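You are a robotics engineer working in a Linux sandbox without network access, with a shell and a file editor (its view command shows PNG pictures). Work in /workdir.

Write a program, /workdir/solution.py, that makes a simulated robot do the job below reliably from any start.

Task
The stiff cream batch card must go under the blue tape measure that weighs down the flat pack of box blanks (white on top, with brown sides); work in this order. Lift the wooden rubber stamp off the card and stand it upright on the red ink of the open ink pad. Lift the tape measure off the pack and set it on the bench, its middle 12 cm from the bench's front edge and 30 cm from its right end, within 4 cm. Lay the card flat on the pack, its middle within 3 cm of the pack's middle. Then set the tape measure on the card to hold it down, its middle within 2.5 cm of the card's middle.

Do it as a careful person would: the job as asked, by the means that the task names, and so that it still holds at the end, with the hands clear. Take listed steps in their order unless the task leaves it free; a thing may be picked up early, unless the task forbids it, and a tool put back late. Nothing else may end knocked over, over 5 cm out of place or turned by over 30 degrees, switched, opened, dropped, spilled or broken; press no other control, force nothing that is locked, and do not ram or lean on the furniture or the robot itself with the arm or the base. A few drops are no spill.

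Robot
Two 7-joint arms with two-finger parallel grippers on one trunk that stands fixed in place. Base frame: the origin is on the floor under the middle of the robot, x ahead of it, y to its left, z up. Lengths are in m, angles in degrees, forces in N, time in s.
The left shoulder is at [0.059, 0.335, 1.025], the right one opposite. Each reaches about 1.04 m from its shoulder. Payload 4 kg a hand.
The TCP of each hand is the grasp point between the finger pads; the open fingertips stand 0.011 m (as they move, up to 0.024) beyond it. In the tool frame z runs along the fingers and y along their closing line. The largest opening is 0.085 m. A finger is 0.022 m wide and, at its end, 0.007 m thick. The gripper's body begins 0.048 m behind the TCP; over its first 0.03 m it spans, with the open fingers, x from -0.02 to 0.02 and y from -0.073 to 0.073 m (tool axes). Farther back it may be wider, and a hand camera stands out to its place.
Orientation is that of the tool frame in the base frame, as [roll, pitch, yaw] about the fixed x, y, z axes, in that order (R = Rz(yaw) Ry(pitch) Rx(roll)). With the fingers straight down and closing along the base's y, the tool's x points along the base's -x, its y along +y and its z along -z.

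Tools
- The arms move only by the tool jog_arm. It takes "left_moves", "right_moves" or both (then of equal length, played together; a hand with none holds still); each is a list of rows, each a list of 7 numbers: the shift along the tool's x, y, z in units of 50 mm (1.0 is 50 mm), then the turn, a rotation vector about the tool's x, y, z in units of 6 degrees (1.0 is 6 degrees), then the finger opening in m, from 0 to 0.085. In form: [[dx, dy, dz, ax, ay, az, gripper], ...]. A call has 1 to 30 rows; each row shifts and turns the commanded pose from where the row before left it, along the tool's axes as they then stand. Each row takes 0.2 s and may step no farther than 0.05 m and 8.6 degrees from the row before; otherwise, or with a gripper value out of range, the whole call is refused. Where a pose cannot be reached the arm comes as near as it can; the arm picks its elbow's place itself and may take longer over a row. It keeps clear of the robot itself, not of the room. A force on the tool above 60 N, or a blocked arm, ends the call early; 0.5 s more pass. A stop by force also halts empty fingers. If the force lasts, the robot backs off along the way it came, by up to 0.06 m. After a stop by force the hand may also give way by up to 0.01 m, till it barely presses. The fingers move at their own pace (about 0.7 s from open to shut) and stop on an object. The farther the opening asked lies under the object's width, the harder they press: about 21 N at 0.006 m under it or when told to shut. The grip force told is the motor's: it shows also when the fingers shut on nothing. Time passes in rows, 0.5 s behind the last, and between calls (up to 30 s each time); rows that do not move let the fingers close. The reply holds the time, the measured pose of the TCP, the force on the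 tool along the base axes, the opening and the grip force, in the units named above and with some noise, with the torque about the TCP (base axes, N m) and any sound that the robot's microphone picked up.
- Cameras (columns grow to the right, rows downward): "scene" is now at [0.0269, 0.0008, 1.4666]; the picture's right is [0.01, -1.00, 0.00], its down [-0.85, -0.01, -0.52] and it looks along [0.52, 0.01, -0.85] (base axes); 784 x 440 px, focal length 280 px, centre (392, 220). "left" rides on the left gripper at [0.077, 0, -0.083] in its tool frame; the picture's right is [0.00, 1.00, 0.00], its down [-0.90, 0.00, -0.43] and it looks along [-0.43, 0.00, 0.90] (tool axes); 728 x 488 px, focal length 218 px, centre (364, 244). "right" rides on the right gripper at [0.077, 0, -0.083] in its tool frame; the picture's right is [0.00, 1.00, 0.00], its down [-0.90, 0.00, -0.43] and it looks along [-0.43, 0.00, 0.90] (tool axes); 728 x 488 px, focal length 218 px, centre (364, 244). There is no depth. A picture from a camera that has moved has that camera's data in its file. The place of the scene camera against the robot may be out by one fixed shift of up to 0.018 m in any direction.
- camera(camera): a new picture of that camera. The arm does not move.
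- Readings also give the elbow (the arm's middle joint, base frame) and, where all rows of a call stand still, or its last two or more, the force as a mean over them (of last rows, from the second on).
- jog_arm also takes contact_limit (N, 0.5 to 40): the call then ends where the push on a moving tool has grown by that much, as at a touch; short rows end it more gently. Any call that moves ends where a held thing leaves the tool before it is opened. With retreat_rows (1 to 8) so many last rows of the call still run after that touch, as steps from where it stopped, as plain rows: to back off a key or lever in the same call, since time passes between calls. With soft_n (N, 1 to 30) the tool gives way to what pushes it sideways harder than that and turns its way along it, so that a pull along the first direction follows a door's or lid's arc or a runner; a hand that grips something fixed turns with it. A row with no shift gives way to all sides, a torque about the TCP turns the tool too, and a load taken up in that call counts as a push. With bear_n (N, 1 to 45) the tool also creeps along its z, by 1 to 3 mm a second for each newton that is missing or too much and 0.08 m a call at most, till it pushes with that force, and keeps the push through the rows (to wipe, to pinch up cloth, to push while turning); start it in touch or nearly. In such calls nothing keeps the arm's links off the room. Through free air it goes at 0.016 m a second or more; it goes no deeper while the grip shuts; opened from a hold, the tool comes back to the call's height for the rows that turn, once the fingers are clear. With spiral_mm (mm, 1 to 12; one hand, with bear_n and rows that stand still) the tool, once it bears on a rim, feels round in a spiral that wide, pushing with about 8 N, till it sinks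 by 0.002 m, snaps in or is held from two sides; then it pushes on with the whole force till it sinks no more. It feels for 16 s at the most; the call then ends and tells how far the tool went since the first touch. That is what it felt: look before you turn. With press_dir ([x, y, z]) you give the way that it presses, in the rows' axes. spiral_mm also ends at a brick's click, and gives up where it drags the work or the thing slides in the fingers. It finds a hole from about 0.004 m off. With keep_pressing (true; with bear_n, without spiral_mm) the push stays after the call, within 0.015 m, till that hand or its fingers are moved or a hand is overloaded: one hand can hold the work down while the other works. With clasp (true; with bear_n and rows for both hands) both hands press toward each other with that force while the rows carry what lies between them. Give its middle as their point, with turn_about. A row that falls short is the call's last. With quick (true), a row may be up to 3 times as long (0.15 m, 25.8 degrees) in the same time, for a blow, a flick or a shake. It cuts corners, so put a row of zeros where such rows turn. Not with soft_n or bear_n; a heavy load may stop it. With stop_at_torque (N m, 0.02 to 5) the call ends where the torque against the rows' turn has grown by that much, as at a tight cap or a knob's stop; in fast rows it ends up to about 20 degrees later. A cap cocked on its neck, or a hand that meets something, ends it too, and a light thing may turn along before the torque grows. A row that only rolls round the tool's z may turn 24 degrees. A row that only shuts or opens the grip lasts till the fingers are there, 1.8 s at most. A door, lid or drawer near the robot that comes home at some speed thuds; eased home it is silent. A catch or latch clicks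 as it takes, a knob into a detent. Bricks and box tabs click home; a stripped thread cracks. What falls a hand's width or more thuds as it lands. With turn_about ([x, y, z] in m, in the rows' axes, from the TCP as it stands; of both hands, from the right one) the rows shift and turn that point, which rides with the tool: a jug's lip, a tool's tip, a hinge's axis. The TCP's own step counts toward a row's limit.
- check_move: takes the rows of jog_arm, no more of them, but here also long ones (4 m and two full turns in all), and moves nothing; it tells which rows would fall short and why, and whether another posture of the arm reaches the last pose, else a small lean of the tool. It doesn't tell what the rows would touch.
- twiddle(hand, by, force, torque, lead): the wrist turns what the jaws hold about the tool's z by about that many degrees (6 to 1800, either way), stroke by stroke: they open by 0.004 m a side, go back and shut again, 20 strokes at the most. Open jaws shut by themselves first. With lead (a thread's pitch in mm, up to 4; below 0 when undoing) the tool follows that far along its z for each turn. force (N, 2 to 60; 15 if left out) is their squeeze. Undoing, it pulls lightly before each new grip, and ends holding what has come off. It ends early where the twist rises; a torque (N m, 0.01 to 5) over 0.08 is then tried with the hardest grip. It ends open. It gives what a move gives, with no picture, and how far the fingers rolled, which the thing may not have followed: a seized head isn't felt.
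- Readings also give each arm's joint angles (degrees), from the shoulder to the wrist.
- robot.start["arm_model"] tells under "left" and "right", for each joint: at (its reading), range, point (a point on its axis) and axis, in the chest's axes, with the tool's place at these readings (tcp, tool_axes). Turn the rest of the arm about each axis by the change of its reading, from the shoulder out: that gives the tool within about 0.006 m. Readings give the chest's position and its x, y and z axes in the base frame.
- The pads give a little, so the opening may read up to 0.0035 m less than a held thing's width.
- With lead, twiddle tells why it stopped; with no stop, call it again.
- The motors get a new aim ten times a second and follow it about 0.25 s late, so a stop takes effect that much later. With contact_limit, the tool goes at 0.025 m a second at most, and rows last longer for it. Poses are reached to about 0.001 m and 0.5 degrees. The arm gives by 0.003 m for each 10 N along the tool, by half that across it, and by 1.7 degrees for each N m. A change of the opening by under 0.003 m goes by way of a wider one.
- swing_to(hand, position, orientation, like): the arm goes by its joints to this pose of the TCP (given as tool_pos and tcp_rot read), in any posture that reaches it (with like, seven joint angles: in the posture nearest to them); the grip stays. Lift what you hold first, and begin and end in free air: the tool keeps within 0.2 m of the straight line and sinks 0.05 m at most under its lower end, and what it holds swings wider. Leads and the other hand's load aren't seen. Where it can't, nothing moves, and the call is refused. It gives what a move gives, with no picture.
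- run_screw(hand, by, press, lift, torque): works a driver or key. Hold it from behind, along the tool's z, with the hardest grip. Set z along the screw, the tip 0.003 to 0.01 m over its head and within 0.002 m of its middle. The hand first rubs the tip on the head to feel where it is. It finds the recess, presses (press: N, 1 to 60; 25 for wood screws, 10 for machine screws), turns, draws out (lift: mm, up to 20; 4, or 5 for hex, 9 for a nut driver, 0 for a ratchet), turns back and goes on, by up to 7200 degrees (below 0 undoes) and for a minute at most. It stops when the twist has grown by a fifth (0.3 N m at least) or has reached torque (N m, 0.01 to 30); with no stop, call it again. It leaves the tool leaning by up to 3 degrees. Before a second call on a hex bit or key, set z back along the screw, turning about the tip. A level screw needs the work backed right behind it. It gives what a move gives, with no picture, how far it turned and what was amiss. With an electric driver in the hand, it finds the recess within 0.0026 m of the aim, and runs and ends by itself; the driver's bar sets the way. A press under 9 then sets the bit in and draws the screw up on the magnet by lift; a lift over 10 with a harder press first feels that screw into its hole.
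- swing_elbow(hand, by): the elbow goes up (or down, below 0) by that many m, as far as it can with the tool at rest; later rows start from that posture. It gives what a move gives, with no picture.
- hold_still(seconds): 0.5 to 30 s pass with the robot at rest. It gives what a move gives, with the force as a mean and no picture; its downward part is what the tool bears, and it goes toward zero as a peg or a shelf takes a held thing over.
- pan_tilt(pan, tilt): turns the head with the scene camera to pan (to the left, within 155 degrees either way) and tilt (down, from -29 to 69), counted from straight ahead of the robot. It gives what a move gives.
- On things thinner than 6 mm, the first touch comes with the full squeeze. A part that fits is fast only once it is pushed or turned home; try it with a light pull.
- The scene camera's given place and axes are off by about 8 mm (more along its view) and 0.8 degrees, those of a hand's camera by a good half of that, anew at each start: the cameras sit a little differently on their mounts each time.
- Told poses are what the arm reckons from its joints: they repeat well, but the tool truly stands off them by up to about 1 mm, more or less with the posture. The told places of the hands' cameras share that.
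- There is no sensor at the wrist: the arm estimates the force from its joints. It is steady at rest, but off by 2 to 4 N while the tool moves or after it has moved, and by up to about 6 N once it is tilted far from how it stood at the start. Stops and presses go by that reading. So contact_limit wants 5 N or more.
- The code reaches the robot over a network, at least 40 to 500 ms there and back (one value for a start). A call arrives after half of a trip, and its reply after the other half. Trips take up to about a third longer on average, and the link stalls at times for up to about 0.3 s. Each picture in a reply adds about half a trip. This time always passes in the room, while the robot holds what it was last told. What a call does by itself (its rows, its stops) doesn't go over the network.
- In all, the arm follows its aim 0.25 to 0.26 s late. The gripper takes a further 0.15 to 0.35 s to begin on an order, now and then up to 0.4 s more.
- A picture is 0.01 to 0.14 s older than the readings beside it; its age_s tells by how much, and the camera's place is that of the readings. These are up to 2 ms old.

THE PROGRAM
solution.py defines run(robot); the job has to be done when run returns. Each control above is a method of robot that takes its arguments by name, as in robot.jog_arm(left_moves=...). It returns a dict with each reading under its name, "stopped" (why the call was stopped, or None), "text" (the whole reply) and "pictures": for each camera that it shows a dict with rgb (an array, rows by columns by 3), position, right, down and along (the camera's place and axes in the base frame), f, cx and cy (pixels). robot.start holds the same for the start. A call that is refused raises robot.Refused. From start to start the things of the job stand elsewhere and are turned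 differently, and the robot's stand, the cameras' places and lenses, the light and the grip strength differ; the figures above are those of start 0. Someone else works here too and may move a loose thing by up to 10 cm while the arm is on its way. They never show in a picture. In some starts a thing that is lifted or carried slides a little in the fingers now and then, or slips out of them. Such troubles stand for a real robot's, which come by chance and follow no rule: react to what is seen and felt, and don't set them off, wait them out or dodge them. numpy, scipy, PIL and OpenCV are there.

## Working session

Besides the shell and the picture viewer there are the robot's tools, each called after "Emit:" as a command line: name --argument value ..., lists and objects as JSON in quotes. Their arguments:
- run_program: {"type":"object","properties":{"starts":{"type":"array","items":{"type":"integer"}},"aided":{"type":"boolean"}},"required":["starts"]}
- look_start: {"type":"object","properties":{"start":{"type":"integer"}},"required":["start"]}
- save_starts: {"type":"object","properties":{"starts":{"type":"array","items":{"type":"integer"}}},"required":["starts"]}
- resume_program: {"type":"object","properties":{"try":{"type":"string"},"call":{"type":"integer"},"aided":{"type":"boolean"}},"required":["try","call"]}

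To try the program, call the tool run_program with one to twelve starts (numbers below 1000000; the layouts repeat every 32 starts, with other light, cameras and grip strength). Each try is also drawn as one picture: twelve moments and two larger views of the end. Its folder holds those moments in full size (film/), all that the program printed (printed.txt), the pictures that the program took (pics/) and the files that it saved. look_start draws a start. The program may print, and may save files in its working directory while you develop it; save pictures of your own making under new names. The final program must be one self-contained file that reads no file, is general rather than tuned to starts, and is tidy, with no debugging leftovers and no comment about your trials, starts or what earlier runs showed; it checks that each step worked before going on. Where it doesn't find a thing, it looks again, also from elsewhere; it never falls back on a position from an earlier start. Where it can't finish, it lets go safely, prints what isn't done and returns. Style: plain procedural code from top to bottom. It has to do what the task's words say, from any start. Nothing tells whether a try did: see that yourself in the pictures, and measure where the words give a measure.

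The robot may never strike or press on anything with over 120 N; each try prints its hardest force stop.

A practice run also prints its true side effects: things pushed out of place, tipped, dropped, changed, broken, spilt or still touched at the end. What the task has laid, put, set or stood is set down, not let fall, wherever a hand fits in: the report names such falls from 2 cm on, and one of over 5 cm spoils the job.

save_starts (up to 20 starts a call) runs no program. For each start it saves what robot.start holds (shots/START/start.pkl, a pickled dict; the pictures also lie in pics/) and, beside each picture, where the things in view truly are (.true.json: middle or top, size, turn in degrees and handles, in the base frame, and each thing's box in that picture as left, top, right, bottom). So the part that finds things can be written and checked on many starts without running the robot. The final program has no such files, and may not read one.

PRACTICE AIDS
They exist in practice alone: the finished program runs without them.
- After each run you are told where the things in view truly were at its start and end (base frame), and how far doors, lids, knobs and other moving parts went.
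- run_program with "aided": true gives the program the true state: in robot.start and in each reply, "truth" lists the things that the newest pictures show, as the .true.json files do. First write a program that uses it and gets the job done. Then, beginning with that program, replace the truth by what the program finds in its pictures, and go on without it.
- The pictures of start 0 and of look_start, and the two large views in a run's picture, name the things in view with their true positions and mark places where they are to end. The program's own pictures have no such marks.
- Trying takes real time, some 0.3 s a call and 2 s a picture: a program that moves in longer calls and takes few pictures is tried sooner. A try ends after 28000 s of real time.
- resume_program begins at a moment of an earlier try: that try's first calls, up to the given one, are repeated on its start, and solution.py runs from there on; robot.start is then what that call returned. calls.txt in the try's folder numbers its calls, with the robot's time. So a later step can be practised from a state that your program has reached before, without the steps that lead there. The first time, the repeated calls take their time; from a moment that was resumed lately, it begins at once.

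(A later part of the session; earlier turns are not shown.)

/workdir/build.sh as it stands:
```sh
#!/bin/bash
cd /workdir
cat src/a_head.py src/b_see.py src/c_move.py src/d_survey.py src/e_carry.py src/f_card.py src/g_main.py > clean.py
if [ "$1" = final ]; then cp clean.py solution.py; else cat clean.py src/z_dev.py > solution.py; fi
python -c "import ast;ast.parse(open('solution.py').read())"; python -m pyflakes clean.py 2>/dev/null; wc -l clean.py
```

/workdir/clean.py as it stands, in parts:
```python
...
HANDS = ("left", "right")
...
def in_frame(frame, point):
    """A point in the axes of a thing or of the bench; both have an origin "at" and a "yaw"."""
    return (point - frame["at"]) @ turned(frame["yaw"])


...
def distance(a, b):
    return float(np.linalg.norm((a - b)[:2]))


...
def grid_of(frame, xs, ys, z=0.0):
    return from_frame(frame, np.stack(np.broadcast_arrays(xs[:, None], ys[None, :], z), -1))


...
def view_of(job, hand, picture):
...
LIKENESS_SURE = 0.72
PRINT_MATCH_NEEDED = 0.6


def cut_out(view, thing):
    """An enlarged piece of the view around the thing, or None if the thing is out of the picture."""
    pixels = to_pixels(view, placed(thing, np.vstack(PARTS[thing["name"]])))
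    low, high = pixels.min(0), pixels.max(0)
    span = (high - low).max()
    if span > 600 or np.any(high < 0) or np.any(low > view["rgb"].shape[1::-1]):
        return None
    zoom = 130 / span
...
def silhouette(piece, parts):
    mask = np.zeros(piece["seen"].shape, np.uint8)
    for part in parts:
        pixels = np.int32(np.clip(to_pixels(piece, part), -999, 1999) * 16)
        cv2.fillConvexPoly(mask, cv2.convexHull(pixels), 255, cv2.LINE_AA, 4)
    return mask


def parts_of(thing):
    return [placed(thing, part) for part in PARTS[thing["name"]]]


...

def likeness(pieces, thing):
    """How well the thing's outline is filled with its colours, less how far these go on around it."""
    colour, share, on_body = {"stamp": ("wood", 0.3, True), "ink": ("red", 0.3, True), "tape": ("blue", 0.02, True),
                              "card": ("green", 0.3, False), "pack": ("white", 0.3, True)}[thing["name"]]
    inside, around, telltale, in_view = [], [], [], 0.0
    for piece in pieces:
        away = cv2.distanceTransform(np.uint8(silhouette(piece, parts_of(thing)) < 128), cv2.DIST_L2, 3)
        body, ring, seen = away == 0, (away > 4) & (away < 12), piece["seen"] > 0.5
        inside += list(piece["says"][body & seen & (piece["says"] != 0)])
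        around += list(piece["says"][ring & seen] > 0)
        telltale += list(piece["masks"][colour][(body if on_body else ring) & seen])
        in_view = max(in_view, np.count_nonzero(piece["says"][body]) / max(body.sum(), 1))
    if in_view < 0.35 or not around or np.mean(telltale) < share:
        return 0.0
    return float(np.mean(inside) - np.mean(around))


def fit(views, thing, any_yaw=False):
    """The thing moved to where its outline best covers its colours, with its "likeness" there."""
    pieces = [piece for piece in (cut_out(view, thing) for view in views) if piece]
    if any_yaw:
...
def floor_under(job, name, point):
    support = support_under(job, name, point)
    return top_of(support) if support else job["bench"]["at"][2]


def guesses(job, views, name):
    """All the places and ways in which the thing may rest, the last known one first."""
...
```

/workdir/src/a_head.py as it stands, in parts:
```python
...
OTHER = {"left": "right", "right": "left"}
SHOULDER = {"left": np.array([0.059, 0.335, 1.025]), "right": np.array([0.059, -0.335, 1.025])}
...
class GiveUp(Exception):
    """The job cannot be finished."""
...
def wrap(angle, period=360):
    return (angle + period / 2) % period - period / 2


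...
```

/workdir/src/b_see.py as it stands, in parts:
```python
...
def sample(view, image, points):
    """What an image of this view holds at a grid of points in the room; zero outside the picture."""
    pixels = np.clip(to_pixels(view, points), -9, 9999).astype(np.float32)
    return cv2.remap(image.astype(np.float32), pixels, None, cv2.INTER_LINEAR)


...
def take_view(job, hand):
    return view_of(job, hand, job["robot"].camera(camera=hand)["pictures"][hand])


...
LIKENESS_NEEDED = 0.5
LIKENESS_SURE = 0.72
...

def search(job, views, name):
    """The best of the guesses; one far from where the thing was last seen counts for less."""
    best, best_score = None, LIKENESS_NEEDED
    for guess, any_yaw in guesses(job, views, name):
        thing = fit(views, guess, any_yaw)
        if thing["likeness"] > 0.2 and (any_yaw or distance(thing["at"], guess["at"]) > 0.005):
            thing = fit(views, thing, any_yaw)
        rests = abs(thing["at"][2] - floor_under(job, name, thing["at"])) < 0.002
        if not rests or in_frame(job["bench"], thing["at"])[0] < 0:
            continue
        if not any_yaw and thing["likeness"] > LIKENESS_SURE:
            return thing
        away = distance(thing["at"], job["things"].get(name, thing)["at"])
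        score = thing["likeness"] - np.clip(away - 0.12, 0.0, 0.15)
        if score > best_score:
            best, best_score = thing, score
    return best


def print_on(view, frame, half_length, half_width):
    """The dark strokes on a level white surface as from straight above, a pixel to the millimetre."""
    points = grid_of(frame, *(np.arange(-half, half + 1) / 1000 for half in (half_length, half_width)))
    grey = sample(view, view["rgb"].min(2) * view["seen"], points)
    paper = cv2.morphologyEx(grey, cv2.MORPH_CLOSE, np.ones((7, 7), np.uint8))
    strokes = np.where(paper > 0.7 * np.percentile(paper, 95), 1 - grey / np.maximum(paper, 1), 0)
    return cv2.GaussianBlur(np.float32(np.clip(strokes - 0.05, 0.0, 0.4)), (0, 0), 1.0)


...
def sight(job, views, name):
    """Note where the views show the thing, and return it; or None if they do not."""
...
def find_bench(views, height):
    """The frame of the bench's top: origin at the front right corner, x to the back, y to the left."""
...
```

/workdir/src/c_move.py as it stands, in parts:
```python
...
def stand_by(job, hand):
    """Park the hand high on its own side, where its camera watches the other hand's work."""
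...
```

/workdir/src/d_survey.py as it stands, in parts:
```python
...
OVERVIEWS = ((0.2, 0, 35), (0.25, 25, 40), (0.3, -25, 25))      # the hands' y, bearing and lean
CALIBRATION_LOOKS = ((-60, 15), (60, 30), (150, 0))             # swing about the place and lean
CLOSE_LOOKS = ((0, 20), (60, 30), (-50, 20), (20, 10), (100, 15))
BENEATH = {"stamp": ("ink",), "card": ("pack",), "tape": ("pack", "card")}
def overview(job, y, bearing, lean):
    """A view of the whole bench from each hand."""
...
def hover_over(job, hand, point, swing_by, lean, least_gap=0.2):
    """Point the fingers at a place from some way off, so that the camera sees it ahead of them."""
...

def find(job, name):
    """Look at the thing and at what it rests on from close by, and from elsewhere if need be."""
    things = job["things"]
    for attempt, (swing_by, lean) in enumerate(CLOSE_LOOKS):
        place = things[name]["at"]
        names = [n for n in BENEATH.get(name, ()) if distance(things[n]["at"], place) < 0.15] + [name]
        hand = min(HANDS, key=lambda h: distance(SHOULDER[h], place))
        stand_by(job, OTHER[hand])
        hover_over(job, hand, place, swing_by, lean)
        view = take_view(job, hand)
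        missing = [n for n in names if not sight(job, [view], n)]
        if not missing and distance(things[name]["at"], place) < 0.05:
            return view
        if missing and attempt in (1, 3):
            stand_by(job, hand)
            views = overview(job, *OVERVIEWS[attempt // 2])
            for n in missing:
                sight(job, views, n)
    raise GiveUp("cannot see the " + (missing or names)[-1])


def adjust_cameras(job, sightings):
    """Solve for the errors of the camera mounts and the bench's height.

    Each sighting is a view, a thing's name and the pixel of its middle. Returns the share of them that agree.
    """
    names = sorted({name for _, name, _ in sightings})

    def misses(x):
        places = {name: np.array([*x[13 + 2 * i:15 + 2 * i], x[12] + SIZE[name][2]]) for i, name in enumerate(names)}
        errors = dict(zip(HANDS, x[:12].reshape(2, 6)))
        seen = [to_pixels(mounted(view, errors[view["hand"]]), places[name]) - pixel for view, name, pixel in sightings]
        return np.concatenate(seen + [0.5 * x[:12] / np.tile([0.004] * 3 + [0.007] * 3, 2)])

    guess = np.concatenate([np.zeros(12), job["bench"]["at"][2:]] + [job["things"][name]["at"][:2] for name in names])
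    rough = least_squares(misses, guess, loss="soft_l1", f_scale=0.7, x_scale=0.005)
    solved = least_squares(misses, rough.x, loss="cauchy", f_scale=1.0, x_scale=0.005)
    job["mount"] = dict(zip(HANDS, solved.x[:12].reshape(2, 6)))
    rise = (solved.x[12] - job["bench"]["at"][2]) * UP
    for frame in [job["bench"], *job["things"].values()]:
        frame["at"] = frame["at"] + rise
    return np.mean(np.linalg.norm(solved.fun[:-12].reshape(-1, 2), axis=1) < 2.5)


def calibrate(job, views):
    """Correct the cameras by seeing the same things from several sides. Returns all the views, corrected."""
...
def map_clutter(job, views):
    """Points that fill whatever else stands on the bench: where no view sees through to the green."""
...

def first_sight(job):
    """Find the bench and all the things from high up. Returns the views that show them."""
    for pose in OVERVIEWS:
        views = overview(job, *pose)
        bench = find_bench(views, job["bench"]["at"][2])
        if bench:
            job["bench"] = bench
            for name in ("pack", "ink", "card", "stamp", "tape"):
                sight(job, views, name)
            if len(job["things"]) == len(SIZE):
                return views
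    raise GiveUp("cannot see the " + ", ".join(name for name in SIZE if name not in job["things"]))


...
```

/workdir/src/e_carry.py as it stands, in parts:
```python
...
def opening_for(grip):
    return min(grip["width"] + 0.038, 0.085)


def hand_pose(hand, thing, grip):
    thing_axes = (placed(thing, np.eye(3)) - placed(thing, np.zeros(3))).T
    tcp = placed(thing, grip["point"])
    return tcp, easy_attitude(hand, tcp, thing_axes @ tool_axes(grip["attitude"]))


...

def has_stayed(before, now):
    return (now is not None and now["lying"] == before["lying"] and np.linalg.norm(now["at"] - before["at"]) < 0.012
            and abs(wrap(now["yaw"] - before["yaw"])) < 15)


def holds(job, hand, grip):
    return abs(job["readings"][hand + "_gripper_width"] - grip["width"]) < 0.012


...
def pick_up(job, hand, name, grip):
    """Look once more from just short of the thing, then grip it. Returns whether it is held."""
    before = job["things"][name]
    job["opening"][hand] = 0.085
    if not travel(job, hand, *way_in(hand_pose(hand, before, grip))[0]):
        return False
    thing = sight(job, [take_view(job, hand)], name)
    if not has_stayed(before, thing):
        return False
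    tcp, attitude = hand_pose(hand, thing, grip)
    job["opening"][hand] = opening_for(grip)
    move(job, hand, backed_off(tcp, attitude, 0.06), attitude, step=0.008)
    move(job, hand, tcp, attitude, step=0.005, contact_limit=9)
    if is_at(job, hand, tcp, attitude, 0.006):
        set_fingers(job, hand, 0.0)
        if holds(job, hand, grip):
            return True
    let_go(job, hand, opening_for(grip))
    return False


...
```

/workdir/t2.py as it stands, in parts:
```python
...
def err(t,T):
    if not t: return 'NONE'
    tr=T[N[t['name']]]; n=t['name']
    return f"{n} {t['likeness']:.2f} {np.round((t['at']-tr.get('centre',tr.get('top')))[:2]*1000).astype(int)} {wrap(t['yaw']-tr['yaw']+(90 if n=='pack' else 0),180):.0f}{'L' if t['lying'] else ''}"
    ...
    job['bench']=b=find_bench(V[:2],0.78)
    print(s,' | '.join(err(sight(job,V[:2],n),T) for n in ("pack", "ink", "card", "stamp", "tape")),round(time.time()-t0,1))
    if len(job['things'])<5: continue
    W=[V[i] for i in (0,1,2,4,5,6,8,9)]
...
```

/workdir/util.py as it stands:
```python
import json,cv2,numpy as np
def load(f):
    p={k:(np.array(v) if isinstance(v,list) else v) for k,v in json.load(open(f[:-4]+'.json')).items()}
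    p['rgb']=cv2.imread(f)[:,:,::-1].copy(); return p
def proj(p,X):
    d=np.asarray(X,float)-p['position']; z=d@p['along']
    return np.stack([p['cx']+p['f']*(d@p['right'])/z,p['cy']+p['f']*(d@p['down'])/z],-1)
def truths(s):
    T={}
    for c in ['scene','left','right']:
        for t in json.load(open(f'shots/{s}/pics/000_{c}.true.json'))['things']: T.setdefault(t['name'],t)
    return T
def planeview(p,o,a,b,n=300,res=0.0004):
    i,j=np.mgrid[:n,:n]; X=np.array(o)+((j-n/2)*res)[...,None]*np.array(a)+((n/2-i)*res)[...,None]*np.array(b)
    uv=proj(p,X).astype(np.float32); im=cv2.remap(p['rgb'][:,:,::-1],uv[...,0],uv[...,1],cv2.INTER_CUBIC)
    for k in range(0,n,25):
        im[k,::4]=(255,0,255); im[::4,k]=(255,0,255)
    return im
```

View /workdir/view/m.png

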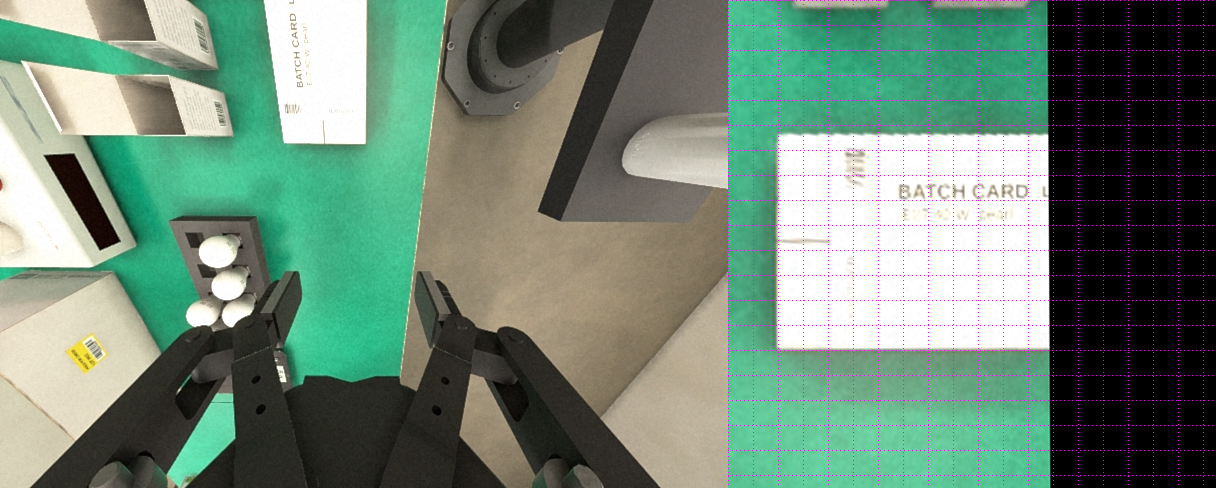

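```bash
cd /workdir; python - <<'EOF'
s=open('src/b_see.py').read()
a=s.index('def likeness'); b=s.index('def fit')
s=s[:a]+'''def likeness(pieces, thing):
    """How well the thing's outline is filled with its colours, less how far these go on around it."""
    colour, least_colour, least_green, least_in_view = TELLTALES[thing["name"]]
    inside, around, coloured, green, in_view = [], [], [], [], 0.0
    for piece in pieces:
        away = cv2.distanceTransform(np.uint8(silhouette(piece, parts_of(thing)) < 128), cv2.DIST_L2, 3)
        body, ring = away == 0, (away > 4) & (away < 12) & (piece["seen"] > 0.5)
        speaking = body & (np.abs(piece["says"]) > 0.5)
        inside.append(piece["says"][speaking])
        coloured.append(piece["masks"][colour][speaking])
        around.append(piece["says"][ring] > 0)
        green.append(piece["masks"]["green"][ring])
        in_view = max(in_view, speaking.sum() / max(body.sum(), 1) if ring.any() else 0.0)
    if in_view < least_in_view:
        return 0.0
    inside, around, coloured, green = (np.concatenate(part).mean() for part in (inside, around, coloured, green))
    return float(inside - around) if coloured >= least_colour and green >= least_green else 0.0


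'''+s[b:]
s=s.replace('''PRINT_MATCH_NEEDED = 0.6
''','''PRINT_MATCH_NEEDED = 0.6
# A colour that the thing must show, and the least shares: of that colour, of green around it, of it in view.
TELLTALES = {
    "stamp": ("wood", 0.5, 0.0, 0.5),
    "ink": ("red", 0.5, 0.0, 0.35),
    "tape": ("blue", 0.02, 0.0, 0.5),
    "card": ("white", 0.5, 0.3, 0.35),
    "pack": ("white", 0.3, 0.5, 0.45),
}
''')
open('src/b_see.py','w').write(s)
EOF
./build.sh; cat > t8.py <<'EOF'
import pickle,time,sys,glob
from clean import *
from util import truths
from multiprocessing import Pool
cv2.setNumThreads(1)
N={'card':'batch card','pack':'pack of box blanks','ink':'pad','stamp':'rubber stamp','tape':'tape measure'}
def true_things(T):
    th={}
    for n in N:
        tr=T[N[n]]; c=np.array(tr.get('centre',tr.get('top'))); c[2]=0.82 if n=='tape' else 0.78
        th[n]=dict(name=n,at=c,yaw=tr['yaw']-(90 if n=='pack' else 0),lying=False)
    return th
def one(s):
    log,T0=pickle.load(open(f'runs/008_start{s}/log.pkl','rb')); T={}
    for e in log:
        for t in (e[4] or []): T.setdefault(t['name'],t)
    th=true_things(T); out=[]
    for i,(tag,h,p,r,_) in enumerate(log):
        job={'mount':{h:np.zeros(6) for h in HANDS},'things':th,'print':None,'readings':r,'bench':{'at':th['card']['at']-[0.09,0.52,0],'yaw':0}}
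        v=view_of(job,h,p)
        for n in N:
            for g,anyy in guesses(job,[v],n):
                t=fit([v],g,anyy)
                if t['likeness']>0.2: t=fit([v],t,anyy)
                if abs(t['at'][2]-floor_under(job,n,t['at']))>0.002 or in_frame(job['bench'],t['at'])[0]<0: continue
                d=distance(t['at'],th[n]['at'])
                kind='true' if not anyy else ('same' if d<0.02 and not t['lying'] and abs(t['at'][2]-th[n]['at'][2])<0.003 else 'false')
                out.append((n,kind,round(t['likeness'],2),s,i,np.round(in_frame(job['bench'],t['at']),2).tolist(),t['lying']))
    return out
with Pool(2) as p: out=sum(p.map(one,(7,13,16,19)),[])
for n in N:
    print(n,'true',[int(100*x) for x in sorted(o[2] for o in out if o[0]==n and o[1]=='true')][:28])
    print('   false',[o[2:] for o in sorted((o for o in out if o[0]==n and o[1]=='false'),key=lambda o:-o[2])[:6]])
EOF
time python t8.py
```

```text
1253 clean.py
card true [86, 89, 89, 90, 91, 91, 92, 93, 96, 96, 96, 96, 96, 96, 96, 96, 96, 96, 96, 96, 96, 97, 97, 97, 97, 97, 97, 98]
   false [(0.97, 7, 10, [0.09, 0.5, 0.0], False), (0.97, 16, 8, [0.52, 0.78, 0.0], False), (0.83, 19, 0, [0.16, 0.85, 0.0], False), (0.81, 16, 7, [0.17, 0.85, 0.0], False), (0.78, 7, 8, [0.53, 0.78, 0.0], False), (0.78, 13, 0, [0.16, 0.86, 0.0], False)]
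pack true [0, 0, 0, 0, 0, 0, 0, 0, 0, 0, 0, 0, 0, 76, 77, 81, 83, 86, 92, 92, 93, 96, 96, 96, 96, 97, 97, 97]
   false [(0.98, 7, 8, [0.16, 0.78, 0.0], False), (0.89, 13, 7, [0.2, -0.05, 0.0], False), (0.83, 19, 1, [0.36, 0.82, 0.0], False), (0.83, 19, 1, [0.36, 0.82, 0.0], False), (0.8, 19, 4, [0.36, 0.78, 0.0], False), (0.78, 16, 4, [0.35, 0.78, 0.0], False)]
ink true [0, 0, 0, 0, 0, 0, 0, 0, 0, 0, 0, 0, 0, 0, 0, 89, 90, 91, 91, 93, 93, 94, 94, 95, 95, 95, 95, 96]
   false [(0.99, 7, 0, [0.37, 0.37, 0.0], False), (0.98, 13, 9, [0.26, 0.46, 0.0], False), (0.95, 13, 8, [0.54, 0.36, 0.0], False), (0.91, 7, 6, [0.38, 0.37, 0.0], False), (0.82, 19, 7, [0.51, 0.33, 0.0], False), (0.8, 7, 8, [0.54, 0.35, 0.0], False)]
stamp true [0, 0, 0, 45, 52, 57, 60, 71, 83, 83, 83, 86, 87, 89, 89, 89, 91, 92, 92, 92, 93, 94, 94, 94, 95, 96, 96, 96]
   false [(0.68, 16, 7, [0.31, 0.2, 0.0], False), (0.64, 19, 6, [0.09, 0.51, 0.0], True), (0.58, 16, 10, [0.09, 0.52, 0.0], True), (0.55, 16, 7, [0.31, 0.18, 0.0], True), (0.52, 16, 7, [0.23, -0.02, 0.0], True), (0.51, 13, 7, [0.32, 0.18, 0.0], True)]
tape true [0, 0, 0, 0, 0, 0, 0, 0, 53, 63, 65, 70, 70, 72, 73, 73, 73, 74, 75, 76, 78, 78, 78, 78, 78, 80, 81, 82]
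   false [(0.8, 7, 4, [0.15, 0.74, 0.04], False), (0.8, 16, 7, [0.16, 0.76, 0.04], True), (0.72, 13, 7, [0.17, 0.77, 0.04], True), (0.68, 7, 0, [0.16, 0.75, 0.04], True), (0.64, 19, 7, [0.16, 0.77, 0.04], True), (0.63, 7, 2, [0.14, 0.76, 0.04], True)]
real	0m28.604s
user	0m49.153s
sys	0m0.259s
```

```bash
cd /workdir; python - <<'EOF'
s=open('src/b_see.py').read()
a=s.index('def search'); b=s.index('def print_on')
s=s[:a]+'''def is_in_view(view, thing):
    return sample(view, view["seen"], np.vstack(parts_of(thing))[None]).min() > 0.5


def candidates(job, views, name):
    """The guesses that hold up when fitted, each with whether it is new."""
    for guess, is_new in guesses(job, views, name):
        thing = fit(views, guess, is_new)
        if thing["likeness"] > 0.2 and (is_new or distance(thing["at"], guess["at"]) > 0.005):
            thing = fit(views, thing, is_new)
        rests = abs(thing["at"][2] - floor_under(job, name, thing["at"])) < 0.002
        whole = not is_new or any(is_in_view(view, thing) for view in views)
        if rests and whole and thing["likeness"] > LIKENESS_NEEDED and in_frame(job["bench"], thing["at"])[0] > 0:
            yield thing, is_new


def search(job, views, name):
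    """The best candidate, or None; the nearer to where the thing was last seen, the more it counts."""
    best, best_score = None, 0.0
    for thing, is_new in candidates(job, views, name):
        if not is_new and thing["likeness"] > LIKENESS_SURE:
            return thing
        away = distance(thing["at"], job["things"].get(name, thing)["at"])
        score = thing["likeness"] - LIKENESS_NEEDED + (0.0 if is_new else 0.12) - 2 * max(away - 0.13, 0.0)
        if score > best_score:
            best, best_score = thing, score
    return best


'''+s[b:]
open('src/b_see.py','w').write(s)
s=open('src/d_survey.py').read()
a=s.index('def find('); b=s.index('def adjust_cameras')
s=s[:a]+'''def has_stayed(before, now, margin=0.012):
    return (now is not None and now["lying"] == before["lying"] and np.linalg.norm(now["at"] - before["at"]) < margin
            and abs(wrap(now["yaw"] - before["yaw"], 360 if now["lying"] else 180)) < 15)


def find(job, name):
    """Look at the thing and at what it rests on, from ever new sides until a look bears out the one before."""
    things, views = job["things"], []
    for attempt, (swing_by, lean) in enumerate(CLOSE_LOOKS):
        before = things[name]
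        names = [n for n in BENEATH.get(name, ()) if distance(things[n]["at"], before["at"]) < 0.15] + [name]
        hand = min(HANDS, key=lambda h: distance(SHOULDER[h], before["at"]))
        stand_by(job, OTHER[hand])
        hover_over(job, hand, before["at"], swing_by, lean)
        views = [take_view(job, hand)] + views[:1]
        missing = [n for n in names if not sight(job, views, n)]
        if not missing and has_stayed(before, things[name], 0.02):
            return views[0]
        if missing and attempt in (2, 4):
            stand_by(job, hand)
            wide_views = overview(job, *OVERVIEWS[attempt // 4])
            for n in missing:
                sight(job, wide_views, n)
    raise GiveUp("cannot see the " + (missing or names)[-1])


'''+s[b:]
s=s.replace("CLOSE_LOOKS = ((0, 20), (60, 30), (-50, 20), (20, 10), (100, 15))","CLOSE_LOOKS = ((0, 20), (60, 30), (-50, 20), (20, 10), (100, 15), (-20, 25), (45, 20))")
a=s.index('def first_sight')
s=s[:a]+'''def seen_by_both(job, views, name):
    """The thing where two cameras that are not yet corrected roughly agree on it, or None."""
    best, best_score = None, 2.2 * LIKENESS_NEEDED
    for view, other in (views, views[::-1]):
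        for thing, _ in candidates(job, [view], name):
            again = fit([other], thing)
            if distance(again["at"], thing["at"]) < 0.03 and thing["likeness"] + again["likeness"] > best_score:
                best, best_score = thing, thing["likeness"] + again["likeness"]
    return best


def survey(job):
    """Find the bench and the things, correct the cameras and map what else stands there."""
    for pose in OVERVIEWS + OVERVIEWS[:1]:
        job["things"] = {}
        views = overview(job, *pose)
        bench = find_bench(views, job["bench"]["at"][2])
        if bench is None:
            continue
        job["bench"] = bench
        landmarks = {name: seen_by_both(job, views, name) for name in ("pack", "ink", "card")}
        if not all(landmarks.values()):
            continue
        job["things"] = landmarks
        views, consistent = calibrate(job, views)
        job["bench"] = find_bench(views, job["bench"]["at"][2]) or bench
        if consistent and all(sight(job, views, name) for name in ("pack", "ink", "card", "stamp", "tape")):
            map_clutter(job, views)
            return
        stand_by(job, "right")
    raise GiveUp("cannot make out the bench and the things on it")


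'''
open('src/d_survey.py','w').write(s)
s=open('src/e_carry.py').read()
a=s.index('def has_stayed'); b=s.index('def holds')
s=s[:a]+s[b:]
s=s.replace('''    tcp, attitude = hand_pose(hand, thing, grip)
    job["opening"][hand] = opening_for(grip)''','''    thing["yaw"] = before["yaw"] + wrap(thing["yaw"] - before["yaw"], 180)
    tcp, attitude = hand_pose(hand, thing, grip)
    job["opening"][hand] = opening_for(grip)''')
open('src/e_carry.py','w').write(s)
s=open('src/t2.py' if False else 't2.py').read()
s=s.replace('''    print(s,' | '.join(err(sight(job,V[:2],n),T) for n in ("pack", "ink", "card", "stamp", "tape")),round(time.time()-t0,1))
    if len(job['things'])<5: continue''','''    L={n:seen_by_both(job,V[:2],n) for n in ("pack", "ink", "card")}
    print(s,' | '.join(err(t,T) for t in L.values()),round(time.time()-t0,1))
    if not all(L.values()): continue
    job['things']=L''')
open('t2.py','w').write(s)
EOF
./build.sh; python t2.py
```

```text
1270 clean.py
7 pack 0.99 [ 6 -8] 0 | ink 1.00 [-6 -3] 0 | card 0.95 [-3 -7] 0 0.7
   [0.97, 0.99, 1.0, 0.96, 0.79, 1.0, 0.91, 0.0, 0.0, 0.89, 0.0, 0.0, 0.91, 0.76, 0.0, 0.93, 1.0, 0.93, 0.96, 1.0, 0.99, 0.98, 1.0, 0.0]
   18 0.8888888888888888
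   [ 544.6 -606.1  779.7] -0.16899324105627977
   pack 0.94 [1 3] -0 | ink 0.97 [ 1 -2] -1 | card 0.96 [-1 -2] -0 | stamp 0.73 [-1 -2] 0 | tape 0.75 [1 1] -1 4.4
13 pack 1.00 [1 7] -0 | ink 0.97 [-1  5] -0 | card 1.00 [-1  5] 0 0.6
   [0.99, 1.0, 0.98, 0.99, 0.98, 0.93, 0.98, 0.99, 0.99, 0.99, 0.0, 0.0, 0.98, 0.86, 0.94, 0.97, 1.0, 0.99, 0.98, 0.0, 0.94, 0.98, 0.99, 0.98]
   21 0.9523809523809523
   [ 444.4 -548.7  780.8] -0.3534203222817302
   pack 0.94 [1 0] -1 | ink 0.97 [-4  1] -0 | card 0.95 [-1  1] -0 | stamp 0.93 [-1  1] -1 | tape 0.80 [ 0 -1] -0 4.2
16 pack 0.95 [6 5] -0 | NONE | card 0.99 [6 4] 0 0.7
19 pack 0.97 [8 8] -0 | ink 0.94 [ 1 -8] 0 | card 0.99 [4 6] -1 0.6
   [0.98, 1.0, 0.94, 0.99, 0.97, 1.0, 0.96, 0.97, 0.98, 0.99, 0.0, 0.91, 0.96, 1.0, 0.92, 0.96, 1.0, 0.91, 0.96, 0.0, 0.99, 0.97, 1.0, 0.91]
   22 1.0
   [ 540.6 -501.5  781.8] -0.5317292013375964
   pack 0.97 [1 2] -1 | ink 0.97 [-3 -1] -1 | card 0.95 [-2  0] -0 | stamp 0.92 [-2 -1] -1 | tape 0.76 [ 0 -1] -0 4.7
```

View /workdir/view/m.png

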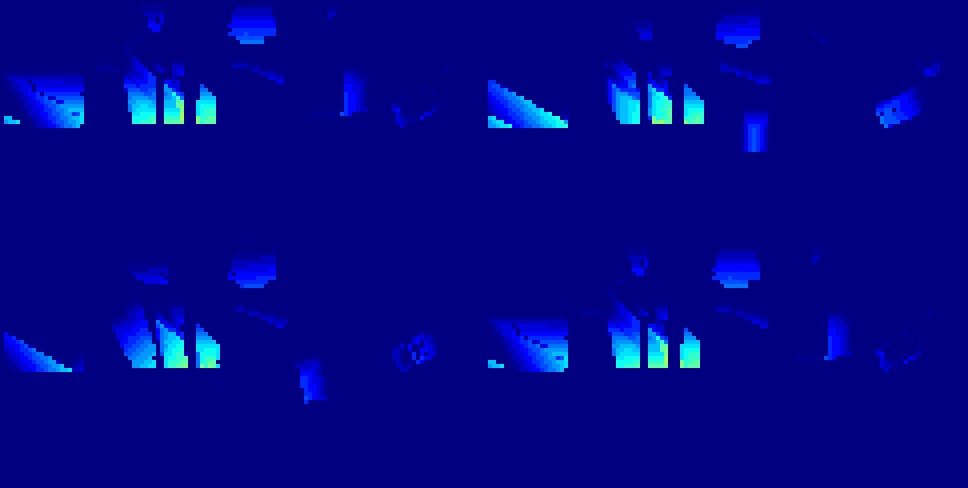

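```bash
cd /workdir; cat >> t2.py <<'EOF'
b={'at':np.array([0.55,-0.5,0.78]),'yaw':0}
rows=[]
for v in W:
    g=grid_of(b,np.arange(0.015,-0.015,-0.0003),np.arange(0.95,-0.03,-0.001))
    im=sample(v,v['rgb'][:,:,::-1],g).astype(np.uint8); im[50,::6]=(255,0,255); rows.append(im)
    r=find_bench([v],0.78); print(v['hand'],np.round(v['eye'],2),r and (r['at']*1000,round(r['yaw'],2)))
cv2.imwrite('view/m.png',np.vstack(rows))
EOF
python t2.py | tail -8
```

```text
left [0.5 0.2 1.2] None
right [ 0.5 -0.2  1.2] (array([ 540.6, -503.1,  780. ]), np.float64(-0.57))
right [0.7 0.  1.1] None
right [ 0.7 -0.   1.1] None
right [0.5 0.  1.1] (array([ 540. , -506.6,  780. ]), np.float64(-0.6))
left [0.7 0.1 1.1] (array([545.5,  83.2, 780. ]), np.float64(-0.21))
left [0.7 0.2 1.1] None
left [0.6 0.1 1.1] None
```

View /workdir/view/m.png

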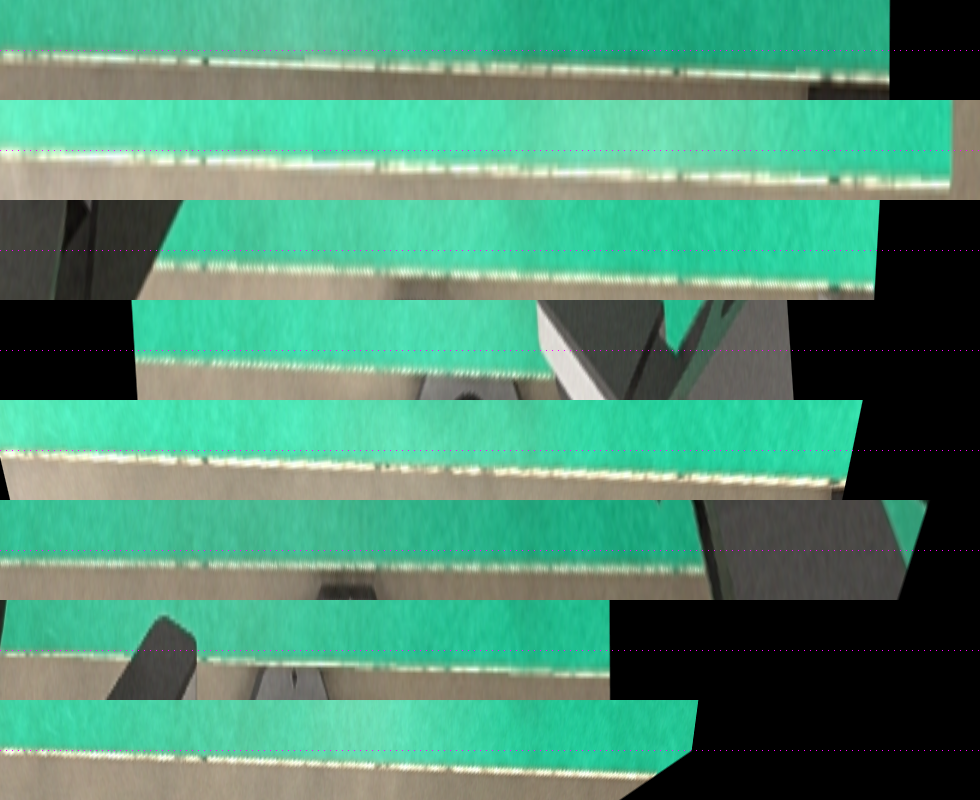

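Emit:
run_program --starts '[7]' --aided true

```text
start 7: the program ran to its end; ended at 436 s after 200 calls; force stops 0; side effects: none; picture: runs/009_start7/film.png
truly, at the start (base frame, m): rubber stamp middle [0.64, -0.08, 0.82], turned -90.0 degrees; pad top [0.916, -0.213, 0.794], turned -178.0 degrees; tape measure middle [0.7, 0.16, 0.853], turned -90.0 degrees; checking bench top top [0.69, 0.25, 0.78], turned -90.0 degrees; batch card middle [0.64, -0.08, 0.78], turned -90.0 degrees; pack of box blanks middle [0.7, 0.2, 0.8], turned 0.0 degrees
truly, at the end (base frame, m): rubber stamp middle [0.918, -0.216, 0.833], turned -175.0 degrees; pad top [0.916, -0.213, 0.794], turned -178.0 degrees; tape measure middle [0.711, 0.201, 0.854], turned -123.0 degrees; checking bench top top [0.69, 0.25, 0.78], turned -90.0 degrees; batch card middle [0.708, 0.199, 0.82], turned -91.0 degrees; pack of box blanks middle [0.7, 0.2, 0.8], turned 0.0 degrees
truly, parts that move: sample box flap turns from 0 (shut) to 150 (open) degrees: -0 at the start, -0 to -0 on the way, -0 at the end; empty bulb box flap turns from 0 (shut) to 150 (open) degrees: 125 at the start, 125 to 125 on the way, 125 at the end; empty bulb box flap turns from 0 (shut) to 150 (open) degrees: 125 at the start, 125 to 125 on the way, 125 at the end; spray bottle trigger turns from 0 (shut) to 20 (open) degrees: -0 at the start, -0 to -0 on the way, -0 at the end; print button slides from 0 (shut) to 4 (open) mm: -0 at the start, -0 to -0 on the way, -0 at the end; empty bulb box flap turns from 0 (shut) to 150 (open) degrees: 125 at the start, 125 to 125 on the way, 125 at the end; voltage dial turns from 0 (shut) to 120 (open) degrees: 60 at the start, 60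 to 60 on the way, 60 at the end
Done.
12 steps [200 436s] END cpu 31
```

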